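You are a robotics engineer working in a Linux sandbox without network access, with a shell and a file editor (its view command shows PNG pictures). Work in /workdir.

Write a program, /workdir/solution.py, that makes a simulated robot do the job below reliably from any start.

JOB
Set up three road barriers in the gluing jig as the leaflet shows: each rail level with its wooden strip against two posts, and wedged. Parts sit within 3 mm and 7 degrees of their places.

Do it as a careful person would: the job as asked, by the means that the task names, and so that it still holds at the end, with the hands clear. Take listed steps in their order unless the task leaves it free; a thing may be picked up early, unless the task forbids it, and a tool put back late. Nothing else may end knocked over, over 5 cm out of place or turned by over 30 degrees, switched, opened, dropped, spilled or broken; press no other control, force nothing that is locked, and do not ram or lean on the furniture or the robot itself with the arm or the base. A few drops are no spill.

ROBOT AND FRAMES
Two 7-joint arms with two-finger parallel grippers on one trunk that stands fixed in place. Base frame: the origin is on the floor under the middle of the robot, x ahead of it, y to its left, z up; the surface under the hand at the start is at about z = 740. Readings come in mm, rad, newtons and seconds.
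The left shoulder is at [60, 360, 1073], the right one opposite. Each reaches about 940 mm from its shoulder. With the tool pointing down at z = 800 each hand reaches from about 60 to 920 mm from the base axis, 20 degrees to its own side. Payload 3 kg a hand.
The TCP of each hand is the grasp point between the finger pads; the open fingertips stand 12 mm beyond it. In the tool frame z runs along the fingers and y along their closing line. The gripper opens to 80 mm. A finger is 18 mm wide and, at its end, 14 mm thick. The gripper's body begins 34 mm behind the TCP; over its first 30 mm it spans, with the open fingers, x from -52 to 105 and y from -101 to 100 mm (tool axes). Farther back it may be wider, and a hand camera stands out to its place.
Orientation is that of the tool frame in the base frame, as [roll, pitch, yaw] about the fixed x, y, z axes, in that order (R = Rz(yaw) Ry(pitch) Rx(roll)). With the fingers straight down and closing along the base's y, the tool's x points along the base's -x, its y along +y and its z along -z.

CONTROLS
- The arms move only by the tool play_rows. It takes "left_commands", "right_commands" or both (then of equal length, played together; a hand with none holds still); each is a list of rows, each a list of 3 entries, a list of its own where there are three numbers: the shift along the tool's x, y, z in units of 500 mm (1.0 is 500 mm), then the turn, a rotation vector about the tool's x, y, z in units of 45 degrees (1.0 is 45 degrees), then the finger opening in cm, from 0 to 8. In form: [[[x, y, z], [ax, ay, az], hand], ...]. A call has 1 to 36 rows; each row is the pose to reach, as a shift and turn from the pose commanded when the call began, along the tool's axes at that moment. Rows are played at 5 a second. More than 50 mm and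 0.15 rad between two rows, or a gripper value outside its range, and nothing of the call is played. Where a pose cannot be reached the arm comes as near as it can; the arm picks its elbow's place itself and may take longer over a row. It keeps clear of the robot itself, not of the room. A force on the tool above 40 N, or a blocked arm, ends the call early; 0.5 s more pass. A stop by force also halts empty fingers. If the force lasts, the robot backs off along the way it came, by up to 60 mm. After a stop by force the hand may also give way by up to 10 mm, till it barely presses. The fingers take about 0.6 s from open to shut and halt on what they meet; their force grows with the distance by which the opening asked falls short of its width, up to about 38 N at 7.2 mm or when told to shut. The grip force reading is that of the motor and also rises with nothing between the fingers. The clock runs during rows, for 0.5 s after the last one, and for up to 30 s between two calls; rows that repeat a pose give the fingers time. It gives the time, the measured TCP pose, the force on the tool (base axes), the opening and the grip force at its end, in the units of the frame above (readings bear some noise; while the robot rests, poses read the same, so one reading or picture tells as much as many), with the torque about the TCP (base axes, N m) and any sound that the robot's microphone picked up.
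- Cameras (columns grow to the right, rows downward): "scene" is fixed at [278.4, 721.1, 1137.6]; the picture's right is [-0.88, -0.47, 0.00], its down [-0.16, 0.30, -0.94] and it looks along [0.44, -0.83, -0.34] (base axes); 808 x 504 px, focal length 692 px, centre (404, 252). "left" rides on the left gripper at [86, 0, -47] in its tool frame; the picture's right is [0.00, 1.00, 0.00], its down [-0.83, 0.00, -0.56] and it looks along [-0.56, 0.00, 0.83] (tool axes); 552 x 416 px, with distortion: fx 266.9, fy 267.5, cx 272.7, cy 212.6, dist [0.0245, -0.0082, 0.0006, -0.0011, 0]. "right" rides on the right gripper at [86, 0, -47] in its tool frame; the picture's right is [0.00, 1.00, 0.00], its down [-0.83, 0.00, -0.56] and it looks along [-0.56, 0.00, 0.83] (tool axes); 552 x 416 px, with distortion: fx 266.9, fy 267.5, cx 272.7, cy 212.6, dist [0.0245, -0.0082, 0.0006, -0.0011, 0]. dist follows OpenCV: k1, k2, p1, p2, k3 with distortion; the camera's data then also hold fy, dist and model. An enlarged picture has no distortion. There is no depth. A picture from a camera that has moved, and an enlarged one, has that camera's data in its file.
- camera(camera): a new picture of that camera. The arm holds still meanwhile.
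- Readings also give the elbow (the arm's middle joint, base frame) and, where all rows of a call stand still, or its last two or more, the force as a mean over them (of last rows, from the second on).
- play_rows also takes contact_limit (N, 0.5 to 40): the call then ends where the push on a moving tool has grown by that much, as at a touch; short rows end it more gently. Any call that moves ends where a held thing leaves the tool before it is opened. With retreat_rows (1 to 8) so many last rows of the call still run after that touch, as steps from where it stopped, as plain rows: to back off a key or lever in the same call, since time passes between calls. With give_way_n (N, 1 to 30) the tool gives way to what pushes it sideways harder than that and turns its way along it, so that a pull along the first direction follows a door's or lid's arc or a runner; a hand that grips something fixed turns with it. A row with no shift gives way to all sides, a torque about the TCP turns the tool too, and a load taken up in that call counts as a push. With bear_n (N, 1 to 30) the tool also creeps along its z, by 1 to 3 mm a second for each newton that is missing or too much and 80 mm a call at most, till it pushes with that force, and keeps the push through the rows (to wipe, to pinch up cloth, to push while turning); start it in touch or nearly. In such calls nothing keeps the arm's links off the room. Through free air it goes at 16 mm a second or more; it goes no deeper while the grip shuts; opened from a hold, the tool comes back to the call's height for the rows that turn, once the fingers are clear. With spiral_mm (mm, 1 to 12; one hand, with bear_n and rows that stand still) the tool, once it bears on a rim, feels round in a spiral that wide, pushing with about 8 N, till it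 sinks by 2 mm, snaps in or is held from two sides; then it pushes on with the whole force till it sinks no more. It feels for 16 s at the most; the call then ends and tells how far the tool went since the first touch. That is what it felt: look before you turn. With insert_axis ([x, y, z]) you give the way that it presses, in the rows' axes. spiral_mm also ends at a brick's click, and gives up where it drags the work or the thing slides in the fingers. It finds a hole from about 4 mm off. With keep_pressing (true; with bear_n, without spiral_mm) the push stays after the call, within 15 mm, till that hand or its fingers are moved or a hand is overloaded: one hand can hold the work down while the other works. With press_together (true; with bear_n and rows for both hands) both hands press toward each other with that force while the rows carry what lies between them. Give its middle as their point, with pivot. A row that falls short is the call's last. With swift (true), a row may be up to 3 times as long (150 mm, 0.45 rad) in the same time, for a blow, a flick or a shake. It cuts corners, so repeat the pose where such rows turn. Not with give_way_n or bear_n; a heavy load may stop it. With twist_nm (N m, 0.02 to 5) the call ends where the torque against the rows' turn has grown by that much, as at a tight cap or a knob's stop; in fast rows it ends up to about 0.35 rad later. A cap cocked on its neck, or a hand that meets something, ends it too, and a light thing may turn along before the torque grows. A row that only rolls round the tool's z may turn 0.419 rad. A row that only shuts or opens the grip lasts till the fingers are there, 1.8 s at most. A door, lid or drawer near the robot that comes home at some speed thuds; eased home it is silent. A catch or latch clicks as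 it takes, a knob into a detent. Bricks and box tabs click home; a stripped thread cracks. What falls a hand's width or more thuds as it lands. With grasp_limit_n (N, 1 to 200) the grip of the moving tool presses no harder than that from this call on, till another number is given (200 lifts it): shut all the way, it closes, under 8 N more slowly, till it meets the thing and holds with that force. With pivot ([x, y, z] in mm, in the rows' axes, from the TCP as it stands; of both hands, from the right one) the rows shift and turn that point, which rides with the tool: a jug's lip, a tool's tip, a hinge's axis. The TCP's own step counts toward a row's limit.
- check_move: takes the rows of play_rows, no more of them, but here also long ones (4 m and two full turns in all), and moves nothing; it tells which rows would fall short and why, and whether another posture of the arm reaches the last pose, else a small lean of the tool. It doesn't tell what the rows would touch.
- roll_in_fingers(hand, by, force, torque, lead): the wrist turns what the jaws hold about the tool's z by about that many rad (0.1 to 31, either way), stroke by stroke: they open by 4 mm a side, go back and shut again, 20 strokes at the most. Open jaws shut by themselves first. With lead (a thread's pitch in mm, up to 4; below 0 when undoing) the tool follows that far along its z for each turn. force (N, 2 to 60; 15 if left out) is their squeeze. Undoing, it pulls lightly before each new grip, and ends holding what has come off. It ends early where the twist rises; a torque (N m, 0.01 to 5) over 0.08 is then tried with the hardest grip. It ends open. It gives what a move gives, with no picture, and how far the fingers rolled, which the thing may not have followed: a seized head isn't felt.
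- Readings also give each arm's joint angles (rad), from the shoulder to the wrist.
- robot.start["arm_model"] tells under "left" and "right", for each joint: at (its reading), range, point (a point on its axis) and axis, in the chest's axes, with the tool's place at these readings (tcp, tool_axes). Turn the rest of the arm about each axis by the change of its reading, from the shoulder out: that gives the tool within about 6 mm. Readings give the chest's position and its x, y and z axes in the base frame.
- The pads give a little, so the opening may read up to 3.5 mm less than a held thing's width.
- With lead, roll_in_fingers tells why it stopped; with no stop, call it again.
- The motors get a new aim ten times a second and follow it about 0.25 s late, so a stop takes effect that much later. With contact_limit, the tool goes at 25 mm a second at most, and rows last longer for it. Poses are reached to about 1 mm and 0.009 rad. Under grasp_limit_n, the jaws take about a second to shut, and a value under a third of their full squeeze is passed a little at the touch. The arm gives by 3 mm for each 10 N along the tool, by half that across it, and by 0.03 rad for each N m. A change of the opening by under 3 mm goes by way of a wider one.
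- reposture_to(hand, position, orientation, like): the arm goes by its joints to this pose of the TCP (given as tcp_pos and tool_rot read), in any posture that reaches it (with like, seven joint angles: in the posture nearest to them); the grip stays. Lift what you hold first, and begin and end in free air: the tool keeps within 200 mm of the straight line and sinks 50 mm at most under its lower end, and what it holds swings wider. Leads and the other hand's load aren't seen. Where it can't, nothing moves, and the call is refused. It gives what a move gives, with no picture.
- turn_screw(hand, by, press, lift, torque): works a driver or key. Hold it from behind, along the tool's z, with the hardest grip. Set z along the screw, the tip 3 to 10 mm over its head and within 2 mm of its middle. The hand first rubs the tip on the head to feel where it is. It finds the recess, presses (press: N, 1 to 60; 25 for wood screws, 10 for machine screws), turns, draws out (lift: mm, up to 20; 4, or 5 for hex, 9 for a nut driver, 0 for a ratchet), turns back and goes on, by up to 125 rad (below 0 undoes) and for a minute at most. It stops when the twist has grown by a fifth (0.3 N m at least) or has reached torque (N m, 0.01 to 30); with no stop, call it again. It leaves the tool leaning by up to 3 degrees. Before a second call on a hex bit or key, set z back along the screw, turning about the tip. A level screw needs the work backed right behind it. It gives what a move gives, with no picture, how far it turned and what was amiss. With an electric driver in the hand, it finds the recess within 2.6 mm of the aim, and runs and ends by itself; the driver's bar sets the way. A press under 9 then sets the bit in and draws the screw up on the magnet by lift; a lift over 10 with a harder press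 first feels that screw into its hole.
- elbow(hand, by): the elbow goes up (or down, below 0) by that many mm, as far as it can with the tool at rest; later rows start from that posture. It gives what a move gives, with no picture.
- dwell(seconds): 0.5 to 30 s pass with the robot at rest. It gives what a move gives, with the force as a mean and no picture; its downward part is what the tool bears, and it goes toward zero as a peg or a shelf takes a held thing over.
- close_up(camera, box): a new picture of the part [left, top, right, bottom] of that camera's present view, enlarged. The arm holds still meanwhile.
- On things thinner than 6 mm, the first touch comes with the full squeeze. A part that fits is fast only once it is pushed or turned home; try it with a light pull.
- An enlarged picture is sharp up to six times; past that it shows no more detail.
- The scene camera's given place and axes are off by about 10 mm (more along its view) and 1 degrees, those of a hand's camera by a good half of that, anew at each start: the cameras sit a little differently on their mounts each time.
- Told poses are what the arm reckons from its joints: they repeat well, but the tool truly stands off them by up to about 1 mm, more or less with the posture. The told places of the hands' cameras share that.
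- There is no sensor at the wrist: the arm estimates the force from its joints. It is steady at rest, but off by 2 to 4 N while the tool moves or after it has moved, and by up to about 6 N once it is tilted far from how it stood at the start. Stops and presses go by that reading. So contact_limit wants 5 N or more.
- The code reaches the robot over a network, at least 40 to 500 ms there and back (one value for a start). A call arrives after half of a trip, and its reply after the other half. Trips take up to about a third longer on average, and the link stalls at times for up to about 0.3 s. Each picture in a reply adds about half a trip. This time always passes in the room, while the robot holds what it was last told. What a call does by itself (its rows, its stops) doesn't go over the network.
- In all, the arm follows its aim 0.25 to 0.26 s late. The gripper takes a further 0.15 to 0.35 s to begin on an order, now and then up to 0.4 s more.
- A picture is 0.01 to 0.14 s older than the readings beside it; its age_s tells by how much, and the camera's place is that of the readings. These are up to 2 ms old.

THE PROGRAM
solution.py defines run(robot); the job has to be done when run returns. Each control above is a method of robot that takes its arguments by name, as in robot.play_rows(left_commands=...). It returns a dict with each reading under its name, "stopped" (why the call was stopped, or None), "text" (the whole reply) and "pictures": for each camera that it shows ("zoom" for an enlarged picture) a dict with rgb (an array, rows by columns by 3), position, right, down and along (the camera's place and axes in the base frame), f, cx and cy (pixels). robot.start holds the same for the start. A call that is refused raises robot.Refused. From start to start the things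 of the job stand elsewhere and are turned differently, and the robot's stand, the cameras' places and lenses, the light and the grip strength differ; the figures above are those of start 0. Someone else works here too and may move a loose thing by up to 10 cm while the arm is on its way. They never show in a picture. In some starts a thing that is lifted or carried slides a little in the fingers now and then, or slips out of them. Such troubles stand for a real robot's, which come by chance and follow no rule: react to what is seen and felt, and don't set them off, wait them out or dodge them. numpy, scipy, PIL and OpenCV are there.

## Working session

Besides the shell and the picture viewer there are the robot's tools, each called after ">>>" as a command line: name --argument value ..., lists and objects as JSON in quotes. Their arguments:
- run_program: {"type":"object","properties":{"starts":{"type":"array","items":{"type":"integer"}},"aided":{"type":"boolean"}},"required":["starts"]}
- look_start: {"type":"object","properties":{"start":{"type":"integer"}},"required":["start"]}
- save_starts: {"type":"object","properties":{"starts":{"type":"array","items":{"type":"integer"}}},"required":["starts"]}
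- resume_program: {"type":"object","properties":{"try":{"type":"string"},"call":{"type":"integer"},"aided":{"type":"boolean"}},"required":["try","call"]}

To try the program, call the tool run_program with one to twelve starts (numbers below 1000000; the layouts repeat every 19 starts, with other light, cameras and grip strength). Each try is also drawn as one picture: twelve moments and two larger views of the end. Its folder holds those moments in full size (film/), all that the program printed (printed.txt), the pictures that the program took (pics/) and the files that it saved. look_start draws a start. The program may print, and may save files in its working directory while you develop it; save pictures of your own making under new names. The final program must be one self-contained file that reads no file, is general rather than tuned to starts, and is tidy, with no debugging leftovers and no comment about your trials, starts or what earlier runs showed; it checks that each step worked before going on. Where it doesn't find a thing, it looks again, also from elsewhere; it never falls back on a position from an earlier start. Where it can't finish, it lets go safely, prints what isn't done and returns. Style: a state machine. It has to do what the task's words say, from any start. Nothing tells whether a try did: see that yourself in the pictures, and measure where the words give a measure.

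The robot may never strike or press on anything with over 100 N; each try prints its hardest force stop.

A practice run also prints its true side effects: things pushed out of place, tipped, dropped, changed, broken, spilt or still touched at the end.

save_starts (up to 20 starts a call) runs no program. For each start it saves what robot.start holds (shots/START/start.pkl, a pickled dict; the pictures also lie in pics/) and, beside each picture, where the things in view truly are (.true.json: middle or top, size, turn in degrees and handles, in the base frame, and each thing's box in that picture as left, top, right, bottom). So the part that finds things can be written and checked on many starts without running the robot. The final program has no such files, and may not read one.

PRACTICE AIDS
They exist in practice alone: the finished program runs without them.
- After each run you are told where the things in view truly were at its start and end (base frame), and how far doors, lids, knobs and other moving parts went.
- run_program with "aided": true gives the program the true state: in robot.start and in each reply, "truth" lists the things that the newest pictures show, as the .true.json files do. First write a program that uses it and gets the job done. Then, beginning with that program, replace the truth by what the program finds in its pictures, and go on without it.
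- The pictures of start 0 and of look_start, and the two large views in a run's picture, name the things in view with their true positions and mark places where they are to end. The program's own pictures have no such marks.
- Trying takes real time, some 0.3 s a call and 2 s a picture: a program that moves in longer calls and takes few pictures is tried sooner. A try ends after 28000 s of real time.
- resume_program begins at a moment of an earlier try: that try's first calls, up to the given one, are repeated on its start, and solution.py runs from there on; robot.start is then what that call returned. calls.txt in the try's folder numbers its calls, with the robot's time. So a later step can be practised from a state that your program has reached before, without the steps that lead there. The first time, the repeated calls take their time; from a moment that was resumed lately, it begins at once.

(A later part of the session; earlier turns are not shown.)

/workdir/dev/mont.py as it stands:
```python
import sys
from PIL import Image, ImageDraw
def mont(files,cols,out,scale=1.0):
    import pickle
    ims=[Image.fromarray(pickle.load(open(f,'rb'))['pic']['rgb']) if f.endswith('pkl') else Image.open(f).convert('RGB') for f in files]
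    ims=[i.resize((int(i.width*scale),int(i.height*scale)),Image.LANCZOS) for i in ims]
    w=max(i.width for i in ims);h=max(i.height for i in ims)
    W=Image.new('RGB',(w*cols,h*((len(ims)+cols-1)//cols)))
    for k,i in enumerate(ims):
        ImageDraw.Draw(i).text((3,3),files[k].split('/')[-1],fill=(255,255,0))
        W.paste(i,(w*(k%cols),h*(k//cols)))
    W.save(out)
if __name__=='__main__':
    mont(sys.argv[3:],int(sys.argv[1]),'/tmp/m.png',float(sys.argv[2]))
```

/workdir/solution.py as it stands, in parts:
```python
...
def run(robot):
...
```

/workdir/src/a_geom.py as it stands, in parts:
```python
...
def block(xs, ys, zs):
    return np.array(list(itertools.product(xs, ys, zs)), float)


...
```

```bash
cd /workdir && cat dev/shapefit.py dev/fitjig.py dev/fitparts.py; cat /tmp/list.py; cat /tmp/f4.py; cat solution.py
```

```text
import sys,pickle,glob
exec(open('/workdir/src/a_geom.py').read())
from scipy.optimize import least_squares
class V:
    def __init__(s,f):
        d=pickle.load(open(f,'rb')); p=d['pic']; s.name=f.split('/')[-1]; s.hand=d['hand']; s.d=d
        rgb=p['rgb']; s.f=p['f']; s.c=np.array([p['cx']-.5,p['cy']-.5])
        if 'dist' in p:
            K=np.array([[p['f'],0,s.c[0]],[0,p['fy'],s.c[1]],[0,0,1]]); K2=K.copy(); K2[1,1]=p['f']
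            rgb=cv2.undistort(rgb,K,np.array(p['dist']),None,K2)
        s.rgb=rgb; s.img=cv2.GaussianBlur(np.sqrt(rgb.astype(np.float32)+8)*16,(0,0),0.8)
        u,_,vt=np.linalg.svd(np.array([p['right'],p['down'],p['along']]).T)
        s.told=pose(u@vt,p['position'])
    def cam(s,P):
        h=s.hand[0]; T=s.told@pose(spin(np.array([P[h+k] for k in('a','b','c')])/200),[P[h+k] for k in 'xyz'])
        g=getattr(s,'g',None)
        if g and g+'x' in P: T=T@pose(spin(np.array([P[g+k] for k in 'abc'])/200),[P[g+k] for k in 'xyz'])
        return T
    def proj(s,P,X):
        q=carry(inverse(s.cam(P)),X); return s.c+s.f*(1+P[s.hand[0]+'f']/100)*q[:,:2]/np.maximum(q[:,2:],1)
def search(img,uv,n,r):
    k=np.arange(-r-1,r+2,dtype=np.float32); t=np.c_[-n[:,1],n[:,0]]
    pr=0
    for o in(-2,0,2):
        g=(uv+o*t)[:,None]+k[None,:,None]*n[:,None]; g=g.astype(np.float32)
        pr=pr+cv2.remap(img,g[...,0],g[...,1],cv2.INTER_LINEAR,borderMode=cv2.BORDER_REPLICATE)/3
    g=np.linalg.norm(pr[:,2:]-pr[:,:-2],axis=2)/2
    pk=(g[:,1:-1]>=g[:,:-2])&(g[:,1:-1]>g[:,2:]); kk=k[2:-2]
    sc=np.where(pk,np.minimum(g[:,1:-1],12)*np.exp(-(kk/(r*.8))**2),0); j=sc.argmax(1); i=np.arange(len(uv))
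    a,b,c=g[i,j],g[i,j+1],g[i,j+2]
    return kk[j]+np.clip(.5*(a-c)/np.minimum(a-2*b+c,-1e-6),-.5,.5),np.where(pk[i,j],b,0)
def fit(build,place,P,free,views,ranges,step=2.,prior=0.05,occl=None):
    P=dict(P)
    for rmm in ranges:
        sh=Shape(build(P),step,20); M=[]
        for v in views:
          for ti,T in enumerate(place(P,v)):
            X=carry(T,sh.points); uv=v.proj(P,X); eye=v.cam(P)[:3,3]
            ok=(uv>6).all(1)&(uv<np.array(v.rgb.shape[1::-1])-6).all(1); idx=np.nonzero(ok)[0]
            if not len(idx): continue
            idx=idx[~sh.hides(sh.points[idx],carry(inverse(T),eye))]
            if not len(idx): continue
            d=v.proj(P,X[idx]+sh.along[idx]@T[:3,:3].T*.1)-uv[idx]; n=unit(np.c_[-d[:,1],d[:,0]])
            sc=v.f/np.linalg.norm(X[idx].mean(0)-eye); r=int(max(3,rmm*sc))
            off,st=search(v.img,uv[idx],n,r); g=st>3
            M.append((v,ti,idx[g],n[g],(uv[idx]+off[:,None]*n)[g],sc))
        x0=np.array([P[k] for k in free],float)
        def res(x,parts=False):
            Q=dict(P); Q.update(zip(free,x)); C=np.vstack([c for c,_ in build(Q)])
            pts=C[sh.ends[:,0]]*(1-sh.shares)+C[sh.ends[:,1]]*sh.shares
            rs=[np.sum((v.proj(Q,carry(place(Q,v)[ti],pts[i]))-t)*n,1)/sc for v,ti,i,n,t,sc in M]
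            if parts: return rs
            return np.r_[np.concatenate(rs),(x-x0)*prior]
        x=least_squares(res,x0,loss='cauchy',f_scale=rmm/4,max_nfev=12,diff_step=None).x
        P.update(zip(free,x)); r=res(x); 
    print('n',len(r),'med',np.median(abs(r)).round(3),[ (m[0].name[1:4],float(np.median(abs(a)).round(2))) for m,a in zip(M,res(x,True)) if len(a)])
    print({k:round(float(P[k]),2) for k in free})
    return P
def overlay(build,place,P,views,cols=3,out='/tmp/m.png'):
    sh=Shape(build(P),.12,20); ims=[]
    for v in views:
        im=v.rgb.copy()
        for T in place(P,v):
            uv=v.proj(P,carry(T,sh.points)); ok=(uv>1).all(1)&(uv<np.array(v.rgb.shape[1::-1])-2).all(1); idx=np.nonzero(ok)[0]
            if len(idx): idx=idx[~sh.hides(sh.points[idx],carry(inverse(T),v.cam(P)[:3,3]))]
            for u in uv[idx].round().astype(int): im[u[1],u[0]]=(0,255,255)
        cv2.putText(im,v.name,(3,12),0,.4,(255,255,0)); ims.append(im[:415,:551])
    while len(ims)%cols: ims.append(ims[0]*0)
    cv2.imwrite(out,np.vstack([np.hstack(ims[i:i+cols]) for i in range(0,len(ims),cols)])[...,::-1])
CAM={h+k:0. for h in 'lrs' for k in 'xyzabcf'}
exec(open('/workdir/dev/shapefit.py').read())
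def jig(P,stations=(0,1,2)):
    g=type('o',(),P); z=g.top
    out=[(block((-110,110),(-120,120),(g.steel,z)),'board')]
    for k in stations:
        x0=g.px+k*g.pitch; st=[]
        for s in(-1,1):
            for q in range(4):
                prof=[(g.pin,0),(g.pout,0),(g.pout,g.ph),(g.pin+g.pc,g.ph),(g.pin,g.ph-g.pd)]
                w=np.array([(r,e*r,h) for r,h in prof for e in(-1,1)])
                st.append(w@about(EZ,90*q).T+(0,s*g.py,0))
            fork=[block((-g.fo,g.fo),(g.fy0,g.fy1),(0,g.seat))]
            for e in(-1,1):
                fork.append(prism([(e*g.fi,g.seat),(e*g.fo,g.seat),(e*g.fo,g.fh),(e*(g.fi+g.fc),g.fh),(e*g.fi,g.fh-g.fd)],1,(g.fy0,g.fy1)))
            fork.append(prism([(g.fe,g.seat),(g.fy1,g.seat),(g.fy1,g.fh),(g.fe+g.fc,g.fh),(g.fe,g.fh-g.fd)],0,(-g.fi,g.fi)))
            st+=[f*(1,s,1)+(g.fx,0,0) for f in fork]
            st.append(prism([(s*g.si,0),(s*g.so,0),(s*g.so,g.sh),(s*(g.si+g.sc_),g.sh),(s*g.si,g.sh-g.sd)],0,(g.sx0,g.sx1)))
        st.append(prism([(g.sx0,0),(g.bx0,0),(g.bx1,g.bh-g.bd),(g.bx2,g.bh),(g.sx0,g.bh)],1,(-g.si,g.si)))
        st.append(prism([(g.sx1,0),(g.lx_,0),(g.lx_,g.lh-g.ld),(g.lx_+g.lc_,g.lh),(g.sx1,g.lh)],1,(-g.si,g.si)))
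        out+=[(s+(x0,0,z),'oak') for s in st]
    return out
place=lambda P,v:[pose(about(EZ,P['yaw']),(P['X'],P['Y'],P['Z']))]
if __name__=='__main__':
    P=dict(CAM,X=640,Y=-70,Z=740,yaw=0,top=18,steel=4,px=-52,pitch=65,pin=20.1,pout=24.5,ph=5,pc=1.8,pd=3,py=70,fo=7.8,fi=3.9,fy0=95,fy1=110,seat=16,fh=29,fc=1.8,fd=3,fe=105.6,fx=-15,si=12.6,so=17,sh=14,sc_=1.8,sd=3,sx0=-38,sx1=-13.5,bx0=-28,bx1=-30,bx2=-32,bh=22,bd=4,lx_=-18,lh=12,ld=3,lc_=1.8)
    R='runs/004_start4/p%03d.pkl'
    full=[V(R%n) for n in(3,8,13,18,23,28,33,38)]
    cam=['r'+k for k in 'xyzabc']
    P['rx']=5
    P=fit(lambda P:jig(P,()),place,P,cam+['top'],full,[8,5,3,2,1.5],step=2)
    P=fit(jig,place,P,cam+['top','pitch','px','py'],full,[3,2,1.5],step=5)
    pickle.dump(P,open('/tmp/jig0.pk','wb'))
    overlay(jig,place,P,[V(R%n) for n in(8,9,10,19,20,25)])
exec(open('/workdir/dev/shapefit.py').read())
def post(P):
    g=type('o',(),P)
    base=np.vstack([block((-g.b,g.b),(-g.b,g.b),(0,g.h0)),block((-g.b1,g.b1),(-g.b1,g.b1),(g.h1,))])
    out=[(base,'dark'),(block((-g.d+g.t2,g.d-g.t2),(-g.w,g.w),(g.h1,g.H))+(g.ox,0,0),'white')]
    for s in(-1,1):
        out.append((prism([(s*g.d+g.ox,e*g.fw) for e in(-1,1)]+[(s*(g.d-g.t)+g.ox,e*g.fw) for e in(-1,1)]+[(s*(g.d-g.t2)+g.ox,e*g.w) for e in(-1,1)],2,(g.h1,g.H)),'white'))
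    return out
def wedge(P):
    g=type('o',(),P)
    return [(prism([(0,0),(-g.wb,0),(-g.wt,g.wh),(g.wo,g.wh)],1,(-g.ww,g.ww)),'red')]
def rail(P):
    g=type('o',(),P)
    out=[(prism([(x,e*z) for x,z in[(g.x1,g.sh),(g.x2-g.sc,g.sh),(g.x2,g.sh-g.sc)] for e in(-1,1)],1,(-g.sl,g.sl)),'brown')]
    for e in(-1,1): out.append((prism([(g.x1,0),(g.x1,e*g.rh),(g.x1-g.et,e*g.rh),(-g.x2,e*g.z1),(-g.x2,e*g.z2),(g.x1-g.mt,0)],1,(-g.rl,g.rl)),'blue'))
    return out
def pl(P,n): return pose(about(EZ,P[n+'w']),(P[n+'X'],P[n+'Y'],P[n+'Z']))
def mk(n,*a): return dict(zip([n+k for k in 'XYZw'],a))
if __name__=='__main__':
    R='runs/004_start4/p%03d.pkl'; N=range(64,98,5)
    P=dict(CAM,b=19.5,b1=17,h0=2.5,h1=5,d=11.5,t=1.4,t2=2,w=1.2,fw=5.7,H=37.2,ox=0,wb=8.5,wt=14,wh=52,wo=0,**mk('p',570,203,748,-3),**mk('w',613-2.85,134+6.4,748,114),**mk('u',520+3.5,125-6.06,740,-60))
    cam=['l'+k for k in 'xyzabc']
    zp=[V(R%(n+1)) for n in N]; zw=[V(R%(n+2)) for n in N]; zu=[V(R%(n+3)) for n in N]
    pp=lambda P,v:[pl(P,'p')]
    P=fit(lambda P:post(P)[:1],pp,P,cam,zp,[10,8,6,4,3],step=2)
    P=fit(post,pp,P,cam+['pX','pY','pZ','pw'],zp,[3,2,1.5,1],step=2)
    P=fit(post,pp,P,cam+['pX','pY','pZ','pw']+'b1 h0 h1 d t t2 w fw ox'.split(),zp,[1,1,.7,.5],step=1.5)
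    P=fit(wedge,lambda P,v:[pl(P,'w')],P,['wX','wY','ww_'][:2]+'wb wt wh wo'.split(),zw,[],step=1.5) if 0 else P
    P['w_w']=114
    pw=lambda P,v:[pose(about(EZ,P['w_w']),(P['wX'],P['wY'],748)) if v in zw else pl(P,'u')]
    P['ww']=12
    P=fit(wedge,pw,P,['wX','wY','w_w','uX','uY','uw']+'wb wt wh wo ww'.split(),zw+zu,[6,4,3,2,1,.7],step=1.5)
    overlay(post,pp,P,zp[:3],out='/tmp/a.png'); overlay(wedge,pw,P,zu[2:5],out='/tmp/b.png')
    J=pickle.load(open('/tmp/jig3.pk','rb')); P.update({'r'+k:J['r'+k] for k in 'xyzabcf'})
    P.update(x1=0,x2=3.3,sh=5.5,sc=1,sl=105,rh=10.4,et=1.5,z1=6,z2=4,mt=1.5,rl=105,**mk('q',541,-382,751.3,-15))
    pr=lambda P,v:[pl(P,'q')@pose(about(EY,90))]
    zr=[V(R%n) for n in(46,51,56,61)]; fr=[V(R%n) for n in(43,48,53,58)]
    P=fit(rail,pr,P,['qX','qY','qZ','qw'],zr+fr,[3,2,1],step=1.5)
    P=fit(rail,pr,P,['qX','qY','qZ','qw']+'x1 x2 sh sc sl rh et z1 z2 mt'.split(),zr,[1,.7,.5],step=1.,prior=.3)
    overlay(rail,pr,P,zr[:3],out='/tmp/c.png')
    cv2.imwrite('/tmp/m.png',np.vstack([cv2.imread('/tmp/%s.png'%k) for k in 'abc']))
import json,sys,pickle,glob
for s in sys.argv[1:]:
    seen={}
    for c in ['scene','left','right']:
        for t in json.load(open(f'shots/{s}/pics/000_{c}.true.json'))['things']:
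            seen.setdefault((t['name'],tuple(t.get('centre',[0]))),[t,[]])[1].append(c[0])
    st=pickle.load(open(f'shots/{s}/start.pkl','rb'))
    print('== start',s, st['left_tcp_pos'],st['right_tcp_pos'],st['pictures']['scene']['position'],st['chest position'])
    for k in sorted(seen):
        t,c=seen[k]
        print('  ',t['name'],t.get('centre'),t.get('size'),'yaw',t.get('yaw'),'tilt',t.get('tilt'),t.get('foot_top_z'),''.join(c))
__name__='x'
exec(open('/workdir/dev/fitjig.py').read().replace("block((-110,110),(-120,120),(g.steel,z))","block((-g.bw,g.bw),(-g.bl,g.bl),(g.steel,z))"))
import io,contextlib
np.set_printoptions(suppress=True,precision=2,linewidth=200)
def q(*a,**k):
    with contextlib.redirect_stdout(io.StringIO()) as o: P=fit(*a,**k)
    q.o=o.getvalue(); return P
J=pickle.load(open('/tmp/jig3.pk','rb')); J.update(pitch=64,px=-52,py=70,top=17.3,ph=4.9,pc=1.5,pd=1.5,pin=19.95,ld=1.5,lc_=1.5,lh=11.85)
def fing(P):
    g=type('o',(),P)
    pr=lambda w:[(w,g.z0),(w,g.z1-3),(w-.9,g.z1-.9),(w-3,g.z1),(-w,g.z0),(-w,g.z1-3),(-w+.9,g.z1-.9),(-w+3,g.z1)]
    return [(prism(pr(g.w),1,(g.y0,g.y1))+(g.ox,0,0),'pad'),(prism(pr(g.w),1,(g.y1,g.y2))+(g.ox,0,0),'metal')]
NOM=pose(np.array([[0,1,0],[-.8269,0,-.56235],[-.56235,0,.8269]]).T,(85.65,0,-47.75))
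def fplace(P,v):
    w=v.d['state'][v.hand+'_grip_width']/2; T=v.told@inverse(NOM)@shift(0,P['oy'],0)
    return [T@shift(0,w,0),T@np.diag([1,-1,1,1.])@shift(0,w,0)]
out={}
for s in map(int,sys.argv[1:]):
    F=sorted(glob.glob(f'runs/006_start{s}/p*.pkl')); A=[V(f) for f in F]
    t=[t for t in pickle.load(open(f'runs/006_start{s}/log.pkl','rb'))[0]['truth'] if t['name']=='gluing jig'][0]
    P=dict(J,**CAM); P.update(X=t['centre'][0],Y=t['centre'][1],yaw=t['yaw']+90)
    for h in('left','right'):
        B=[v for v in A if v.hand==h]; fi=[i for i,v in enumerate(B) if 'dist' in v.d['pic']]
        jv=[B[4],B[fi[2]+1]]+B[-3:]; cam=[h[0]+k for k in 'xyzabc']
        P=q(lambda P:jig(P,()),place,P,cam,jv,[14,10,6,3],step=4,prior=.5)
        P=q(jig,place,P,cam,jv,[2,1.5],step=10)
        P=q(jig,place,P,cam+['X','Y','yaw','Z'],jv,[1.2,.8],step=8); o=q.o.split('[')[0]
        P2=q(jig,place,P,cam+['X','Y','yaw','Z',h[0]+'f'],jv,[.8],step=8)
        P.update(z0=-5.4,z1=12,w=8.75,y0=.8,y1=9.2,y2=14.2,ox=0,oy=0)
        P=q(fing,fplace,P,['ox','oy'],B[1:4],[2,1.5],step=1)
        P=q(fing,fplace,P,['ox','oy','z0','z1','y1','y2','w'],B[1:4],[1.5,1,.7,.4],step=1)
        print(s,h[0],o,np.array([P[k] for k in cam+['X','Y','Z','yaw']]),round(P2[h[0]+'f'],2),np.array([P[k] for k in['ox','oy','z0','z1','y1','y2','w']]),q.o.split('[')[0])
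    pickle.dump(P,open(f'runs/006_start{s}/cal.pk','wb'))
import numpy as np, pickle, time
from scipy.spatial.transform import Rotation as Ro
DOWN=np.diag([-1.,1,-1])
def rz(a): return Ro.from_euler('z',a,degrees=True).as_matrix()
def ry(a): return Ro.from_euler('y',a,degrees=True).as_matrix()
def rx(a): return Ro.from_euler('x',a,degrees=True).as_matrix()
class X:
    def __init__(s,robot):
        s.r=robot; s.last=dict(robot.start); s.cmd={}; s.grip={}; s.log=[]; s.n=0
        for h in('left','right'):
            s.cmd[h]=s.pose(h); s.grip[h]=8.0
    def pose(s,h):
        return np.array(s.last[h+'_tcp_pos'],float),Ro.from_euler('xyz',s.last[h+'_tool_rot']).as_matrix()
    def take(s,r):
        s.n+=1
        s.last.update({k:v for k,v in r.items()})
        d={k:v for k,v in s.last.items() if k not in('pictures','text')}
        d['n']=s.n; d['pics']={k:{a:b for a,b in v.items() if a!='rgb'} for k,v in r.get('pictures',{}).items()}
        d['cmd']=dict(s.cmd)
        s.log.append(d); pickle.dump(s.log,open('log.pkl','wb'))
        for k,v in r.get('pictures',{}).items():
            c=s.camera; pickle.dump(dict(pic=v,hand=c,pose=s.pose(c) if c!='scene' else None,state=d),open('p%03d.pkl'%s.n,'wb'))
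        return r
    def rows(s,h,p,R,g,step=45,turn=.14):
        p0,R0=s.cmd[h]; d=R0.T@(np.array(p,float)-p0); w=Ro.from_matrix(R0.T@R).as_rotvec()
        n=int(max(1,np.ceil(np.linalg.norm(d)/step),np.ceil(np.linalg.norm(w)/turn)))
        return [[(d*k/n/500).tolist(),(w*k/n/(np.pi/4)).tolist(),g] for k in range(1,n+1)]
    def go(s,h,p=None,R=None,g=None,step=45,turn=.14,v=True,**kw):
        p=s.cmd[h][0] if p is None else np.array(p,float); R=s.cmd[h][1] if R is None else R
        g=s.grip[h] if g is None else g; s.grip[h]=g
        rows=s.rows(h,p,R,g,step,turn); s.cmd[h]=(p,R)
        r=s.take(s.r.play_rows(**{h+'_commands':rows},**kw))
        pm,Rm=s.pose(h)
        if v: print(s.n,h,np.round(pm-p,1))
        if r['stopped']: s.cmd[h]=s.pose(h); print(r['text'])
        return r
    def cam(s,c):
        s.camera=c; r=s.take(s.r.camera(camera=c)); return r['pictures'][c]
    def zoom(s,c,box):
        s.camera=c; r=s.take(s.r.close_up(camera=c,box=[float(b) for b in box])); return r['pictures']['zoom']
    def view(s,h,tgt,dist,yaw=0,tilt=0):
        R=rz(yaw)@ry(tilt)@DOWN
        a=R@np.array([-.5624,0,.8269]); c=np.array(tgt)-a*dist
        return s.go(h,c-R@np.array([86,0,-47.]),R)
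    def zoom_at(s,h,P,mm):
        p,R=s.pose(h); q=R.T@(np.array(P)-p)-np.array([86,0,-47.])
        z=q@np.array([-.5624,0,.8269]); u=272.7+267*q[1]/z; v=212.6+267*(q@np.array([-.8269,0,-.5624]))/z
        w=max(46,267*mm/2/z); hh=w*416/552
        return s.zoom(h,[max(0,u-w),max(0,v-hh),min(552,u+w),min(416,v+hh)])
def run(robot):
    x=X(robot); t0=time.time()
    T=robot.start['truth']; J=np.array([t for t in T if t['name']=='gluing jig'][0]['centre'])
    for h,s in(('left',1),('right',-1)): x.go(h,[400,330*s,1030],rz(-45*s)@DOWN,v=False)
    for h,s in(('left',1),('right',-1)):
        x.go(h,v=False); x.cam(h); x.zoom(h,[50,295,170,400]); x.zoom(h,[370,295,490,400])
        x.go(h,g=2,v=False); x.go(h,v=False); x.zoom(h,[175,280,370,415]); x.go(h,g=8,v=False); x.zoom_at(h,J,330)
        for y in(340*s,60*s-20):
            R=ry(15)@DOWN; x.go(h,np.array([560,y,1060])-R@[86,0,-47.],R,v=False); x.cam(h)
            if abs(y)<100: x.zoom_at(h,J,370)
            for t in T:
                c=np.array(t['centre'])
                if t['name'].split()[-1] in('post','wedge','rail') and c[1]*s>0 and abs(c[1]-y)<260:
                    try: x.zoom_at(h,c,280 if 'rail' in t['name'] else 125)
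                    except Exception as e: print(e)
        for yaw,tilt,d in((-85*s,-5,300),(-45*s,-20,330),(-10*s if s>0 else -30,-10,300)):
            x.view(h,J+(-40,40*s,0),d,yaw,tilt,); x.go(h,v=False); x.zoom_at(h,J,350)
        x.go(h,[400,330*s,1030],rz(-45*s)@DOWN,v=False)
    print(time.time()-t0)
```

View /workdir/start0/pics/000_scene.png

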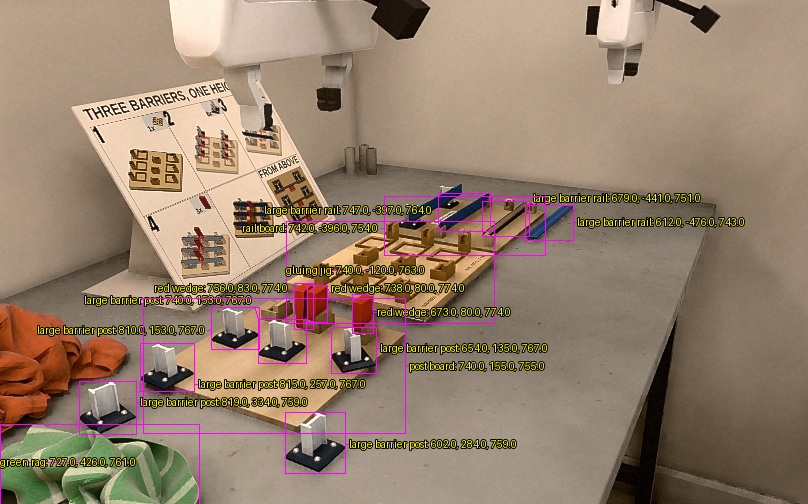

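```bash
cd /workdir && export OMP_NUM_THREADS=1 && python3 - <<'E'
import pickle,glob
fs=[]
for s in (0,1,2):
    F=sorted(glob.glob(f'runs/006_start{s}/p*.pkl'))
    full=[f for f in F if 'dist' in pickle.load(open(f,'rb'))['pic']]
    print(s,[f.split('/')[-1] for f in full])
    fs+=[full[1],full[2],full[4]]
import subprocess
subprocess.run(['rm','-f','/tmp/m.png'])
subprocess.run(['python3','dev/mont.py','3','1']+fs)
E
python3 /tmp/list.py 0 1; ls pics
```

```text
0 ['p004.pkl', 'p013.pkl', 'p022.pkl', 'p043.pkl', 'p052.pkl', 'p057.pkl']
1 ['p004.pkl', 'p013.pkl', 'p024.pkl', 'p043.pkl', 'p052.pkl', 'p057.pkl']
2 ['p004.pkl', 'p013.pkl', 'p023.pkl', 'p042.pkl', 'p051.pkl', 'p056.pkl']
== start 0 [604.3, 278.0, 1058.9] [467.1, -267.8, 1038.1] [ 278.4  721.1 1137.6] [-0.1, -0.1, 1072.9]
   gluing jig [740.0, -120.0, 763.0] [240.0, 220.0, 47.0] yaw -90.0 tilt 0 [740.0, 787.0] slr
   green rag [727.0, 426.0, 761.0] None yaw None tilt None None slr
   large barrier post [602.0, 284.0, 759.0] [39.0, 39.0, 37.0] yaw -3.0 tilt 0 [740.0, 777.0] slr
   large barrier post [654.0, 135.0, 767.0] [39.0, 39.0, 37.0] yaw 52.0 tilt 0 [748.0, 785.0] slr
   large barrier post [740.0, 153.0, 767.0] [39.0, 39.0, 37.0] yaw -88.0 tilt 0 [748.0, 785.0] slr
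   large barrier post [810.0, 153.0, 767.0] [39.0, 39.0, 37.0] yaw -94.0 tilt 0 [748.0, 785.0] slr
   large barrier post [815.0, 257.0, 767.0] [39.0, 39.0, 37.0] yaw 85.0 tilt 0 [748.0, 785.0] slr
   large barrier post [819.0, 334.0, 759.0] [39.0, 39.0, 37.0] yaw 165.0 tilt 0 [740.0, 777.0] slr
   large barrier rail [612.0, -476.0, 743.0] [210.0, 7.0, 21.0] yaw 88.0 tilt 90 [740.0, 747.0] slr
   large barrier rail [679.0, -441.0, 751.0] [210.0, 7.0, 21.0] yaw 89.0 tilt 90 [748.0, 755.0] slr
   large barrier rail [747.0, -397.0, 764.0] [210.0, 7.0, 21.0] yaw -91.0 tilt 0 [754.0, 775.0] slr
   post board [740.0, 155.0, 755.0] [220.0, 210.0, 30.0] yaw -90.0 tilt 0 [740.0, 770.0] slr
   rail board [742.0, -396.0, 754.0] [240.0, 210.0, 28.0] yaw -91.0 tilt 0 [740.0, 767.0] slr
   red wedge [673.0, 80.0, 774.0] [24.0, 14.0, 52.0] yaw -90.0 tilt 0 [748.0, 800.0] slr
   red wedge [738.0, 80.0, 774.0] [24.0, 14.0, 52.0] yaw -89.0 tilt 0 [748.0, 800.0] slr
   red wedge [756.0, 83.0, 774.0] [24.0, 14.0, 52.0] yaw -82.0 tilt 0 [748.0, 800.0] slr
== start 1 [546.6, 249.2, 1088.1] [574.9, -251.9, 1048.7] [ 346.5 1179.2 1230.2] [-0.0, 0.0, 1072.9]
   finished sample barrier [813.0, -332.0, 767.0] [210.0, 39.0, 37.0] yaw -80.0 tilt 0 [748.0, 785.0] slr
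   gluing jig [740.0, -70.0, 763.0] [240.0, 220.0, 47.0] yaw -90.0 tilt 0 [740.0, 787.0] slr
   large barrier post [568.0, 366.0, 759.0] [39.0, 39.0, 37.0] yaw 122.0 tilt 0 [740.0, 777.0] slr
   large barrier post [599.0, 215.0, 759.0] [39.0, 39.0, 37.0] yaw -17.0 tilt 0 [740.0, 777.0] slr
   large barrier post [697.0, 381.0, 759.0] [39.0, 39.0, 37.0] yaw 157.0 tilt 0 [740.0, 777.0] slr
   large barrier post [740.0, 203.0, 767.0] [39.0, 39.0, 37.0] yaw -88.0 tilt 0 [748.0, 785.0] slr
   large barrier post [776.0, 382.0, 759.0] [39.0, 39.0, 37.0] yaw -31.0 tilt 0 [740.0, 777.0] slr
   large barrier post [797.0, 196.0, 767.0] [39.0, 39.0, 37.0] yaw -173.0 tilt 0 [748.0, 785.0] slr
   large barrier rail [556.0, -260.0, 743.0] [210.0, 7.0, 21.0] yaw 78.0 tilt 90 [740.0, 747.0] slr
   large barrier rail [697.0, -352.0, 764.0] [210.0, 7.0, 21.0] yaw -80.0 tilt 0 [754.0, 775.0] slr
   large barrier rail [741.0, -344.0, 764.0] [210.0, 7.0, 21.0] yaw -80.0 tilt 0 [754.0, 775.0] slr
   post board [740.0, 205.0, 755.0] [220.0, 210.0, 30.0] yaw -90.0 tilt 0 [740.0, 770.0] slr
   rail board [737.0, -345.0, 754.0] [240.0, 210.0, 28.0] yaw -80.0 tilt 0 [740.0, 767.0] slr
   red wedge [644.0, 115.0, 774.0] [24.0, 14.0, 52.0] yaw 44.0 tilt 0 [748.0, 800.0] slr
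   red wedge [710.0, 140.0, 774.0] [24.0, 14.0, 52.0] yaw -145.0 tilt 0 [748.0, 800.0] slr
   red wedge [828.0, 134.0, 774.0] [24.0, 14.0, 52.0] yaw -98.0 tilt 0 [748.0, 800.0] slr
```

View /tmp/m.png

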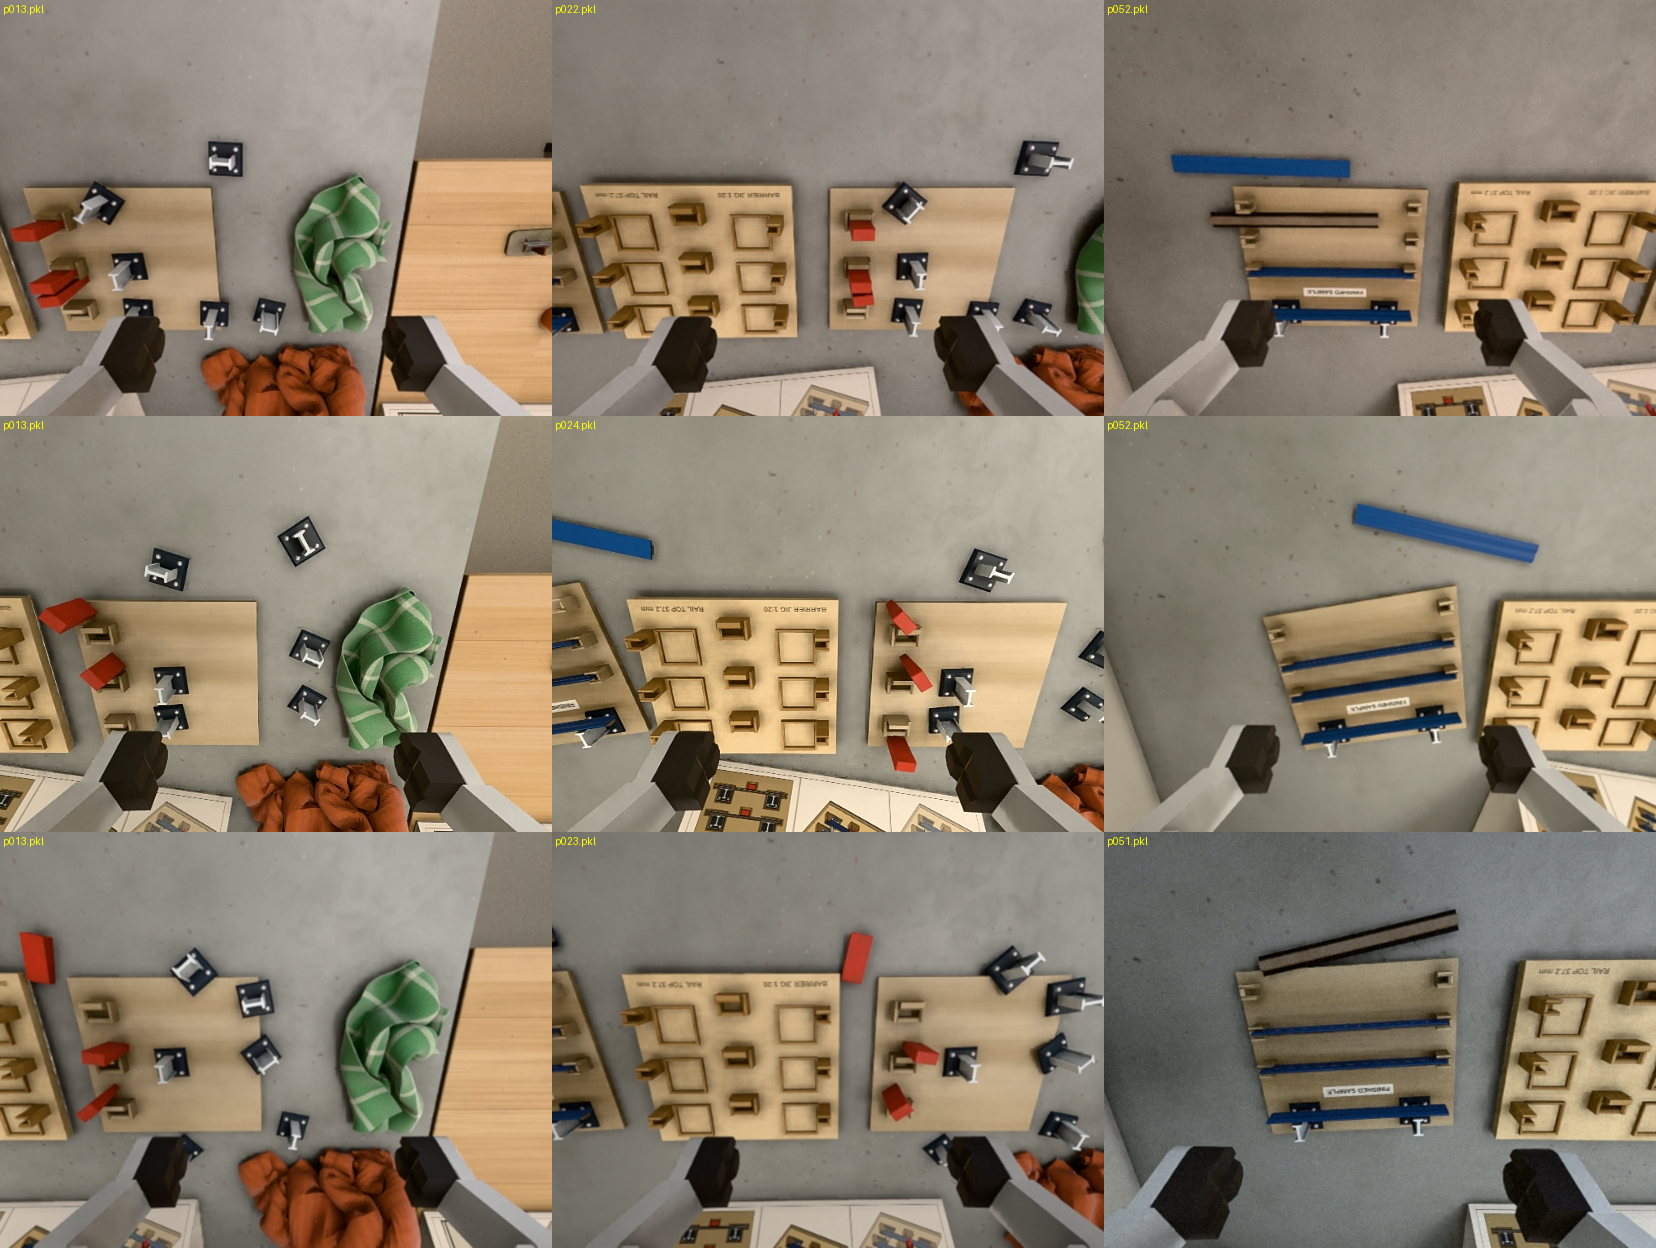

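```bash
cd /workdir && export OMP_NUM_THREADS=1 && python3 - <<'E'
import pickle,glob
for s in range(9):
    L=pickle.load(open(f'runs/006_start{s}/log.pkl','rb'))
    seen={}
    for d in L:
        for t in d['truth']:
            if 'centre' in t: seen[(t['name'],tuple(round(c/4) for c in t['centre']))]=t
    print('==',s)
    by={}
    for k in sorted(seen):
        t=seen[k]; by.setdefault(t['name'].split()[-1] if 'board' not in t['name'] else t['name'],[]).append('%d,%d,%d/%s/%s'%(*t['centre'],t.get('yaw') and int(t['yaw']),t.get('tilt')))
    for k,v in by.items(): print(' ',k,' '.join(v),end=';')
    print()
print([t for t in L[0]['truth'] if 'wedge' in t['name']][0])
print([t for t in L[0]['truth'] if 'large barrier rail' in t['name']][0])
E
```

```text
== 0
  leaflet 1038,-84,873/-83/0;  barrier 820,-398,767/-91/0;  jig 740,-120,763/-90/0;  rag 727,426,761/None/None;  post 602,284,759/-3/0 654,135,767/52/0 740,153,767/-88/0 810,153,767/-94/0 815,257,767/85/0 819,334,759/165/0;  rail 612,-476,743/88/90 679,-441,751/89/90 747,-397,764/-91/0;  t-shirt 972,378,784/None/None;  post board 740,155,755/-90/0;  rail board 742,-396,754/-91/0;  wedge 673,80,774/-90/0 738,80,774/-89/0 756,83,774/-82/0;
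== 1
  leaflet 1003,48,873/-101/0;  barrier 813,-332,767/-80/0;  jig 740,-70,763/-90/0;  rag 727,476,761/None/None;  post 568,366,759/122/0 599,215,759/-17/0 697,381,759/157/0 740,203,767/-88/0 776,382,759/-31/0 797,196,767/-173/0;  rail 556,-260,743/78/90 697,-352,764/-80/0 741,-344,764/-80/0;  t-shirt 972,428,784/None/None;  post board 740,205,755/-90/0;  rail board 737,-345,754/-80/0;  wedge 644,115,774/44/0 710,140,774/-145/0 828,134,774/-98/0;
== 2
  leaflet 1019,3,873/-89/0;  barrier 767,-364,767/-86/0;  jig 690,-70,763/-90/0;  rag 677,476,761/None/None;  post 575,242,765/-138/14 610,311,767/10/0 680,322,765/31/17 690,203,767/-88/0 790,359,759/-102/0 831,202,759/-48/0;  rail 563,-363,748/102/80 649,-372,764/-86/0 694,-369,764/-86/0;  t-shirt 922,428,784/None/None;  post board 690,205,755/-90/0;  rail board 689,-369,754/-86/0;  wedge 565,69,747/78/90 665,141,774/-99/0 731,120,774/127/0;
== 3
  leaflet 945,-79,873/-80/0;  barrier 721,-385,767/-94/0;  jig 649,-67,763/-94/0;  rag 627,476,761/None/None;  post 483,293,759/-51/0 514,212,763/115/11 629,362,759/108/0 640,203,767/-88/0 727,189,767/112/0 747,332,763/-130/17;  rail 457,-323,743/126/90 603,-376,764/-94/0 648,-379,764/-94/0;  t-shirt 872,428,784/None/None;  post board 640,205,755/-90/0;  rail board 643,-379,754/-94/0;  wedge 461,181,766/-44/0 677,112,774/104/0 788,134,745/108/84;
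== 4
  leaflet 872,-92,873/-93/0;  barrier 713,-349,767/-92/0;  jig 640,-70,763/-90/0;  rag 627,476,761/None/None;  post 456,138,759/26/0 570,203,767/-93/0 640,203,767/-88/0 699,389,759/-23/0 724,325,765/16/16 763,208,763/52/11;  rail 541,-382,751/-105/90 595,-345,764/-92/0 640,-347,764/-92/0;  t-shirt 872,428,784/None/None;  post board 640,205,755/-90/0;  rail board 635,-347,754/-92/0;  wedge 520,125,766/-150/0 613,134,774/24/0 697,175,774/-42/0;
== 5
  leaflet 1024,95,873/-92/0;  barrier 771,-252,767/-91/0;  jig 690,30,763/-90/0;  rag 677,576,761/None/None;  post 530,355,759/175/0 608,290,767/-30/0 690,286,767/-85/0 697,349,767/-73/0 756,364,767/-84/0 789,270,767/157/0;  rail 555,-203,749/-54/94 653,-250,764/-91/0 698,-251,764/-91/0;  t-shirt 922,528,784/None/None;  post board 690,288,755/-87/0;  rail board 693,-251,754/-91/0;  wedge 538,186,766/-81/0 663,199,774/102/0 735,182,774/83/0;
== 6
  leaflet 959,-61,873/-88/0;  barrier 762,-376,767/-100/0;  jig 690,-70,763/-90/0;  rag 677,476,761/None/None;  post 465,202,759/78/0 535,133,759/-67/0 690,203,767/-88/0 697,341,763/130/9 769,330,764/68/13 788,208,767/79/0;  rail 501,-343,743/37/90 646,-355,764/-100/0 690,-363,764/-100/0;  t-shirt 922,428,784/None/None;  post board 690,205,755/-90/0;  rail board 685,-362,754/-100/0;  wedge 612,73,766/6/0 674,82,766/-2/0 714,110,774/36/0;
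== 7
  leaflet 953,-69,873/-98/0;  barrier 718,-335,767/-88/0;  jig 640,-70,763/-90/0;  rag 627,476,761/None/None;  post 460,98,759/-75/0 517,271,763/-93/13 640,203,767/-88/0 639,313,767/-129/0 710,203,767/-94/0 780,220,759/-3/0;  rail 462,-299,743/89/90 600,-339,764/-88/0 645,-337,764/-88/0;  t-shirt 872,428,784/None/None;  post board 640,205,755/-90/0;  rail board 640,-337,754/-88/0;  wedge 590,142,774/-84/0 670,152,774/96/0 743,149,774/-19/0;
== 8
  leaflet 936,-27,873/-96/0;  barrier 721,-347,767/-91/0;  jig 640,-70,763/-90/0;  rag 627,476,761/None/None;  post 506,349,759/82/0 570,203,767/-93/0 611,382,759/-137/0 645,236,767/35/0 733,376,759/-34/0 775,242,759/-116/0;  rail 477,-262,743/-94/90 603,-345,764/-91/0 648,-346,764/-91/0;  t-shirt 872,428,784/None/None;  post board 640,205,755/-90/0;  rail board 643,-345,754/-91/0;  wedge 573,130,774/-90/0 638,130,774/-90/0 774,161,766/-121/0;
{'name': 'red wedge', 'centre': [573.0, 130.0, 774.0], 'size': [24.0, 14.0, 52.0], 'yaw': -90.0, 'tilt': 0, 'foot_top_z': [748.0, 800.0]}
{'name': 'large barrier rail', 'centre': [477.0, -262.0, 743.0], 'size': [210.0, 7.0, 21.0], 'yaw': -94.0, 'tilt': 90, 'foot_top_z': [740.0, 747.0]}
```

```bash
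cd /workdir && export OMP_NUM_THREADS=1 && cat > /tmp/fb.py <<'E'
exec(open('/workdir/dev/shapefit.py').read())
def pboard(P):
    g=type('o',(),P); z=g.bt
    out=[(block((-g.bx,g.bx),(-g.by,g.by),(0,z)),'b')]
    for k in range(3):
        o=np.array([g.hx+k*g.hp,g.hy,z])
        for s in(-1,1):
            out.append((block((-g.ox_,g.ox_),(s*g.iy,s*g.oy_),(0,g.h1))+o,'w'))
        out.append((block((-g.ox_,-g.ix),(-g.iy,g.iy),(0,g.h2))+o,'w'))
        out.append((block((g.ox_,g.ix2),(-g.iy,g.iy),(0,g.h3))+o,'w'))
    return out
def rboard(P):
    g=type('o',(),P); z=g.bt
    out=[(block((-g.bx,g.bx),(-g.by,g.by),(0,z)),'b')]
    for k in range(3):
        o=np.array([g.hx+k*g.hp,0,z])
        for s in(-1,1):
            out.append((block((-g.fo,g.fo),(s*g.y0,s*g.y1),(0,g.h1))+o,'w'))
            for e in(-1,1): out.append((block((e*g.fi,e*g.fo),(s*g.y0,s*g.y1),(g.h1,g.h2))+o,'w'))
            out.append((block((-g.fi,g.fi),(s*g.ye,s*g.y1),(g.h1,g.h2))+o,'w'))
    return out
import sys
for s,h in((1,'left'),(8,'left'),(0,'right'),(4,'right')):
    F=sorted(glob.glob(f'runs/006_start{s}/p*.pkl'))
    print(s,h,[(f[-7:-4],'F' if 'dist' in d['pic'] else int(d['pic']['f'])) for f in F for d in [pickle.load(open(f,'rb'))] if d['hand']==h])
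E
python3 /tmp/fb.py; rm -f /tmp/m.png; python3 dev/mont.py 3 1 runs/006_start1/p02[6-9].pkl runs/006_start1/p03[01].pkl runs/004_start4/p0{44,45,50}.pkl
```

```text
1 left [('004', 'F'), ('005', 1075), ('006', 1075), ('009', 759), ('011', 1012), ('013', 'F'), ('014', 1268), ('015', 1321), ('016', 1330), ('017', 1454), ('018', 1492), ('019', 1424), ('020', 1570), ('021', 1578), ('022', 1596), ('024', 'F'), ('025', 511), ('026', 1325), ('027', 1318), ('028', 1495), ('029', 1416), ('030', 1580), ('031', 1589), ('034', 520), ('037', 595), ('040', 528)]
8 left [('004', 'F'), ('005', 1075), ('006', 1075), ('009', 759), ('011', 948), ('013', 'F'), ('014', 1183), ('015', 1249), ('016', 1229), ('017', 1332), ('018', 1355), ('019', 1322), ('020', 1508), ('021', 1578), ('022', 1551), ('024', 'F'), ('025', 462), ('026', 1250), ('027', 1218), ('028', 1358), ('029', 1312), ('030', 1585), ('031', 1545), ('034', 519), ('037', 595), ('040', 528)]
0 right [('043', 'F'), ('044', 1075), ('045', 1075), ('048', 759), ('050', 886), ('052', 'F'), ('053', 630), ('054', 657), ('055', 676), ('057', 'F'), ('058', 510), ('061', 520), ('064', 595), ('067', 492)]
4 right [('044', 'F'), ('045', 1075), ('046', 1075), ('049', 759), ('051', 849), ('053', 'F'), ('054', 567), ('055', 577), ('056', 606), ('058', 'F'), ('059', 461), ('062', 520), ('065', 596), ('068', 492)]
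```

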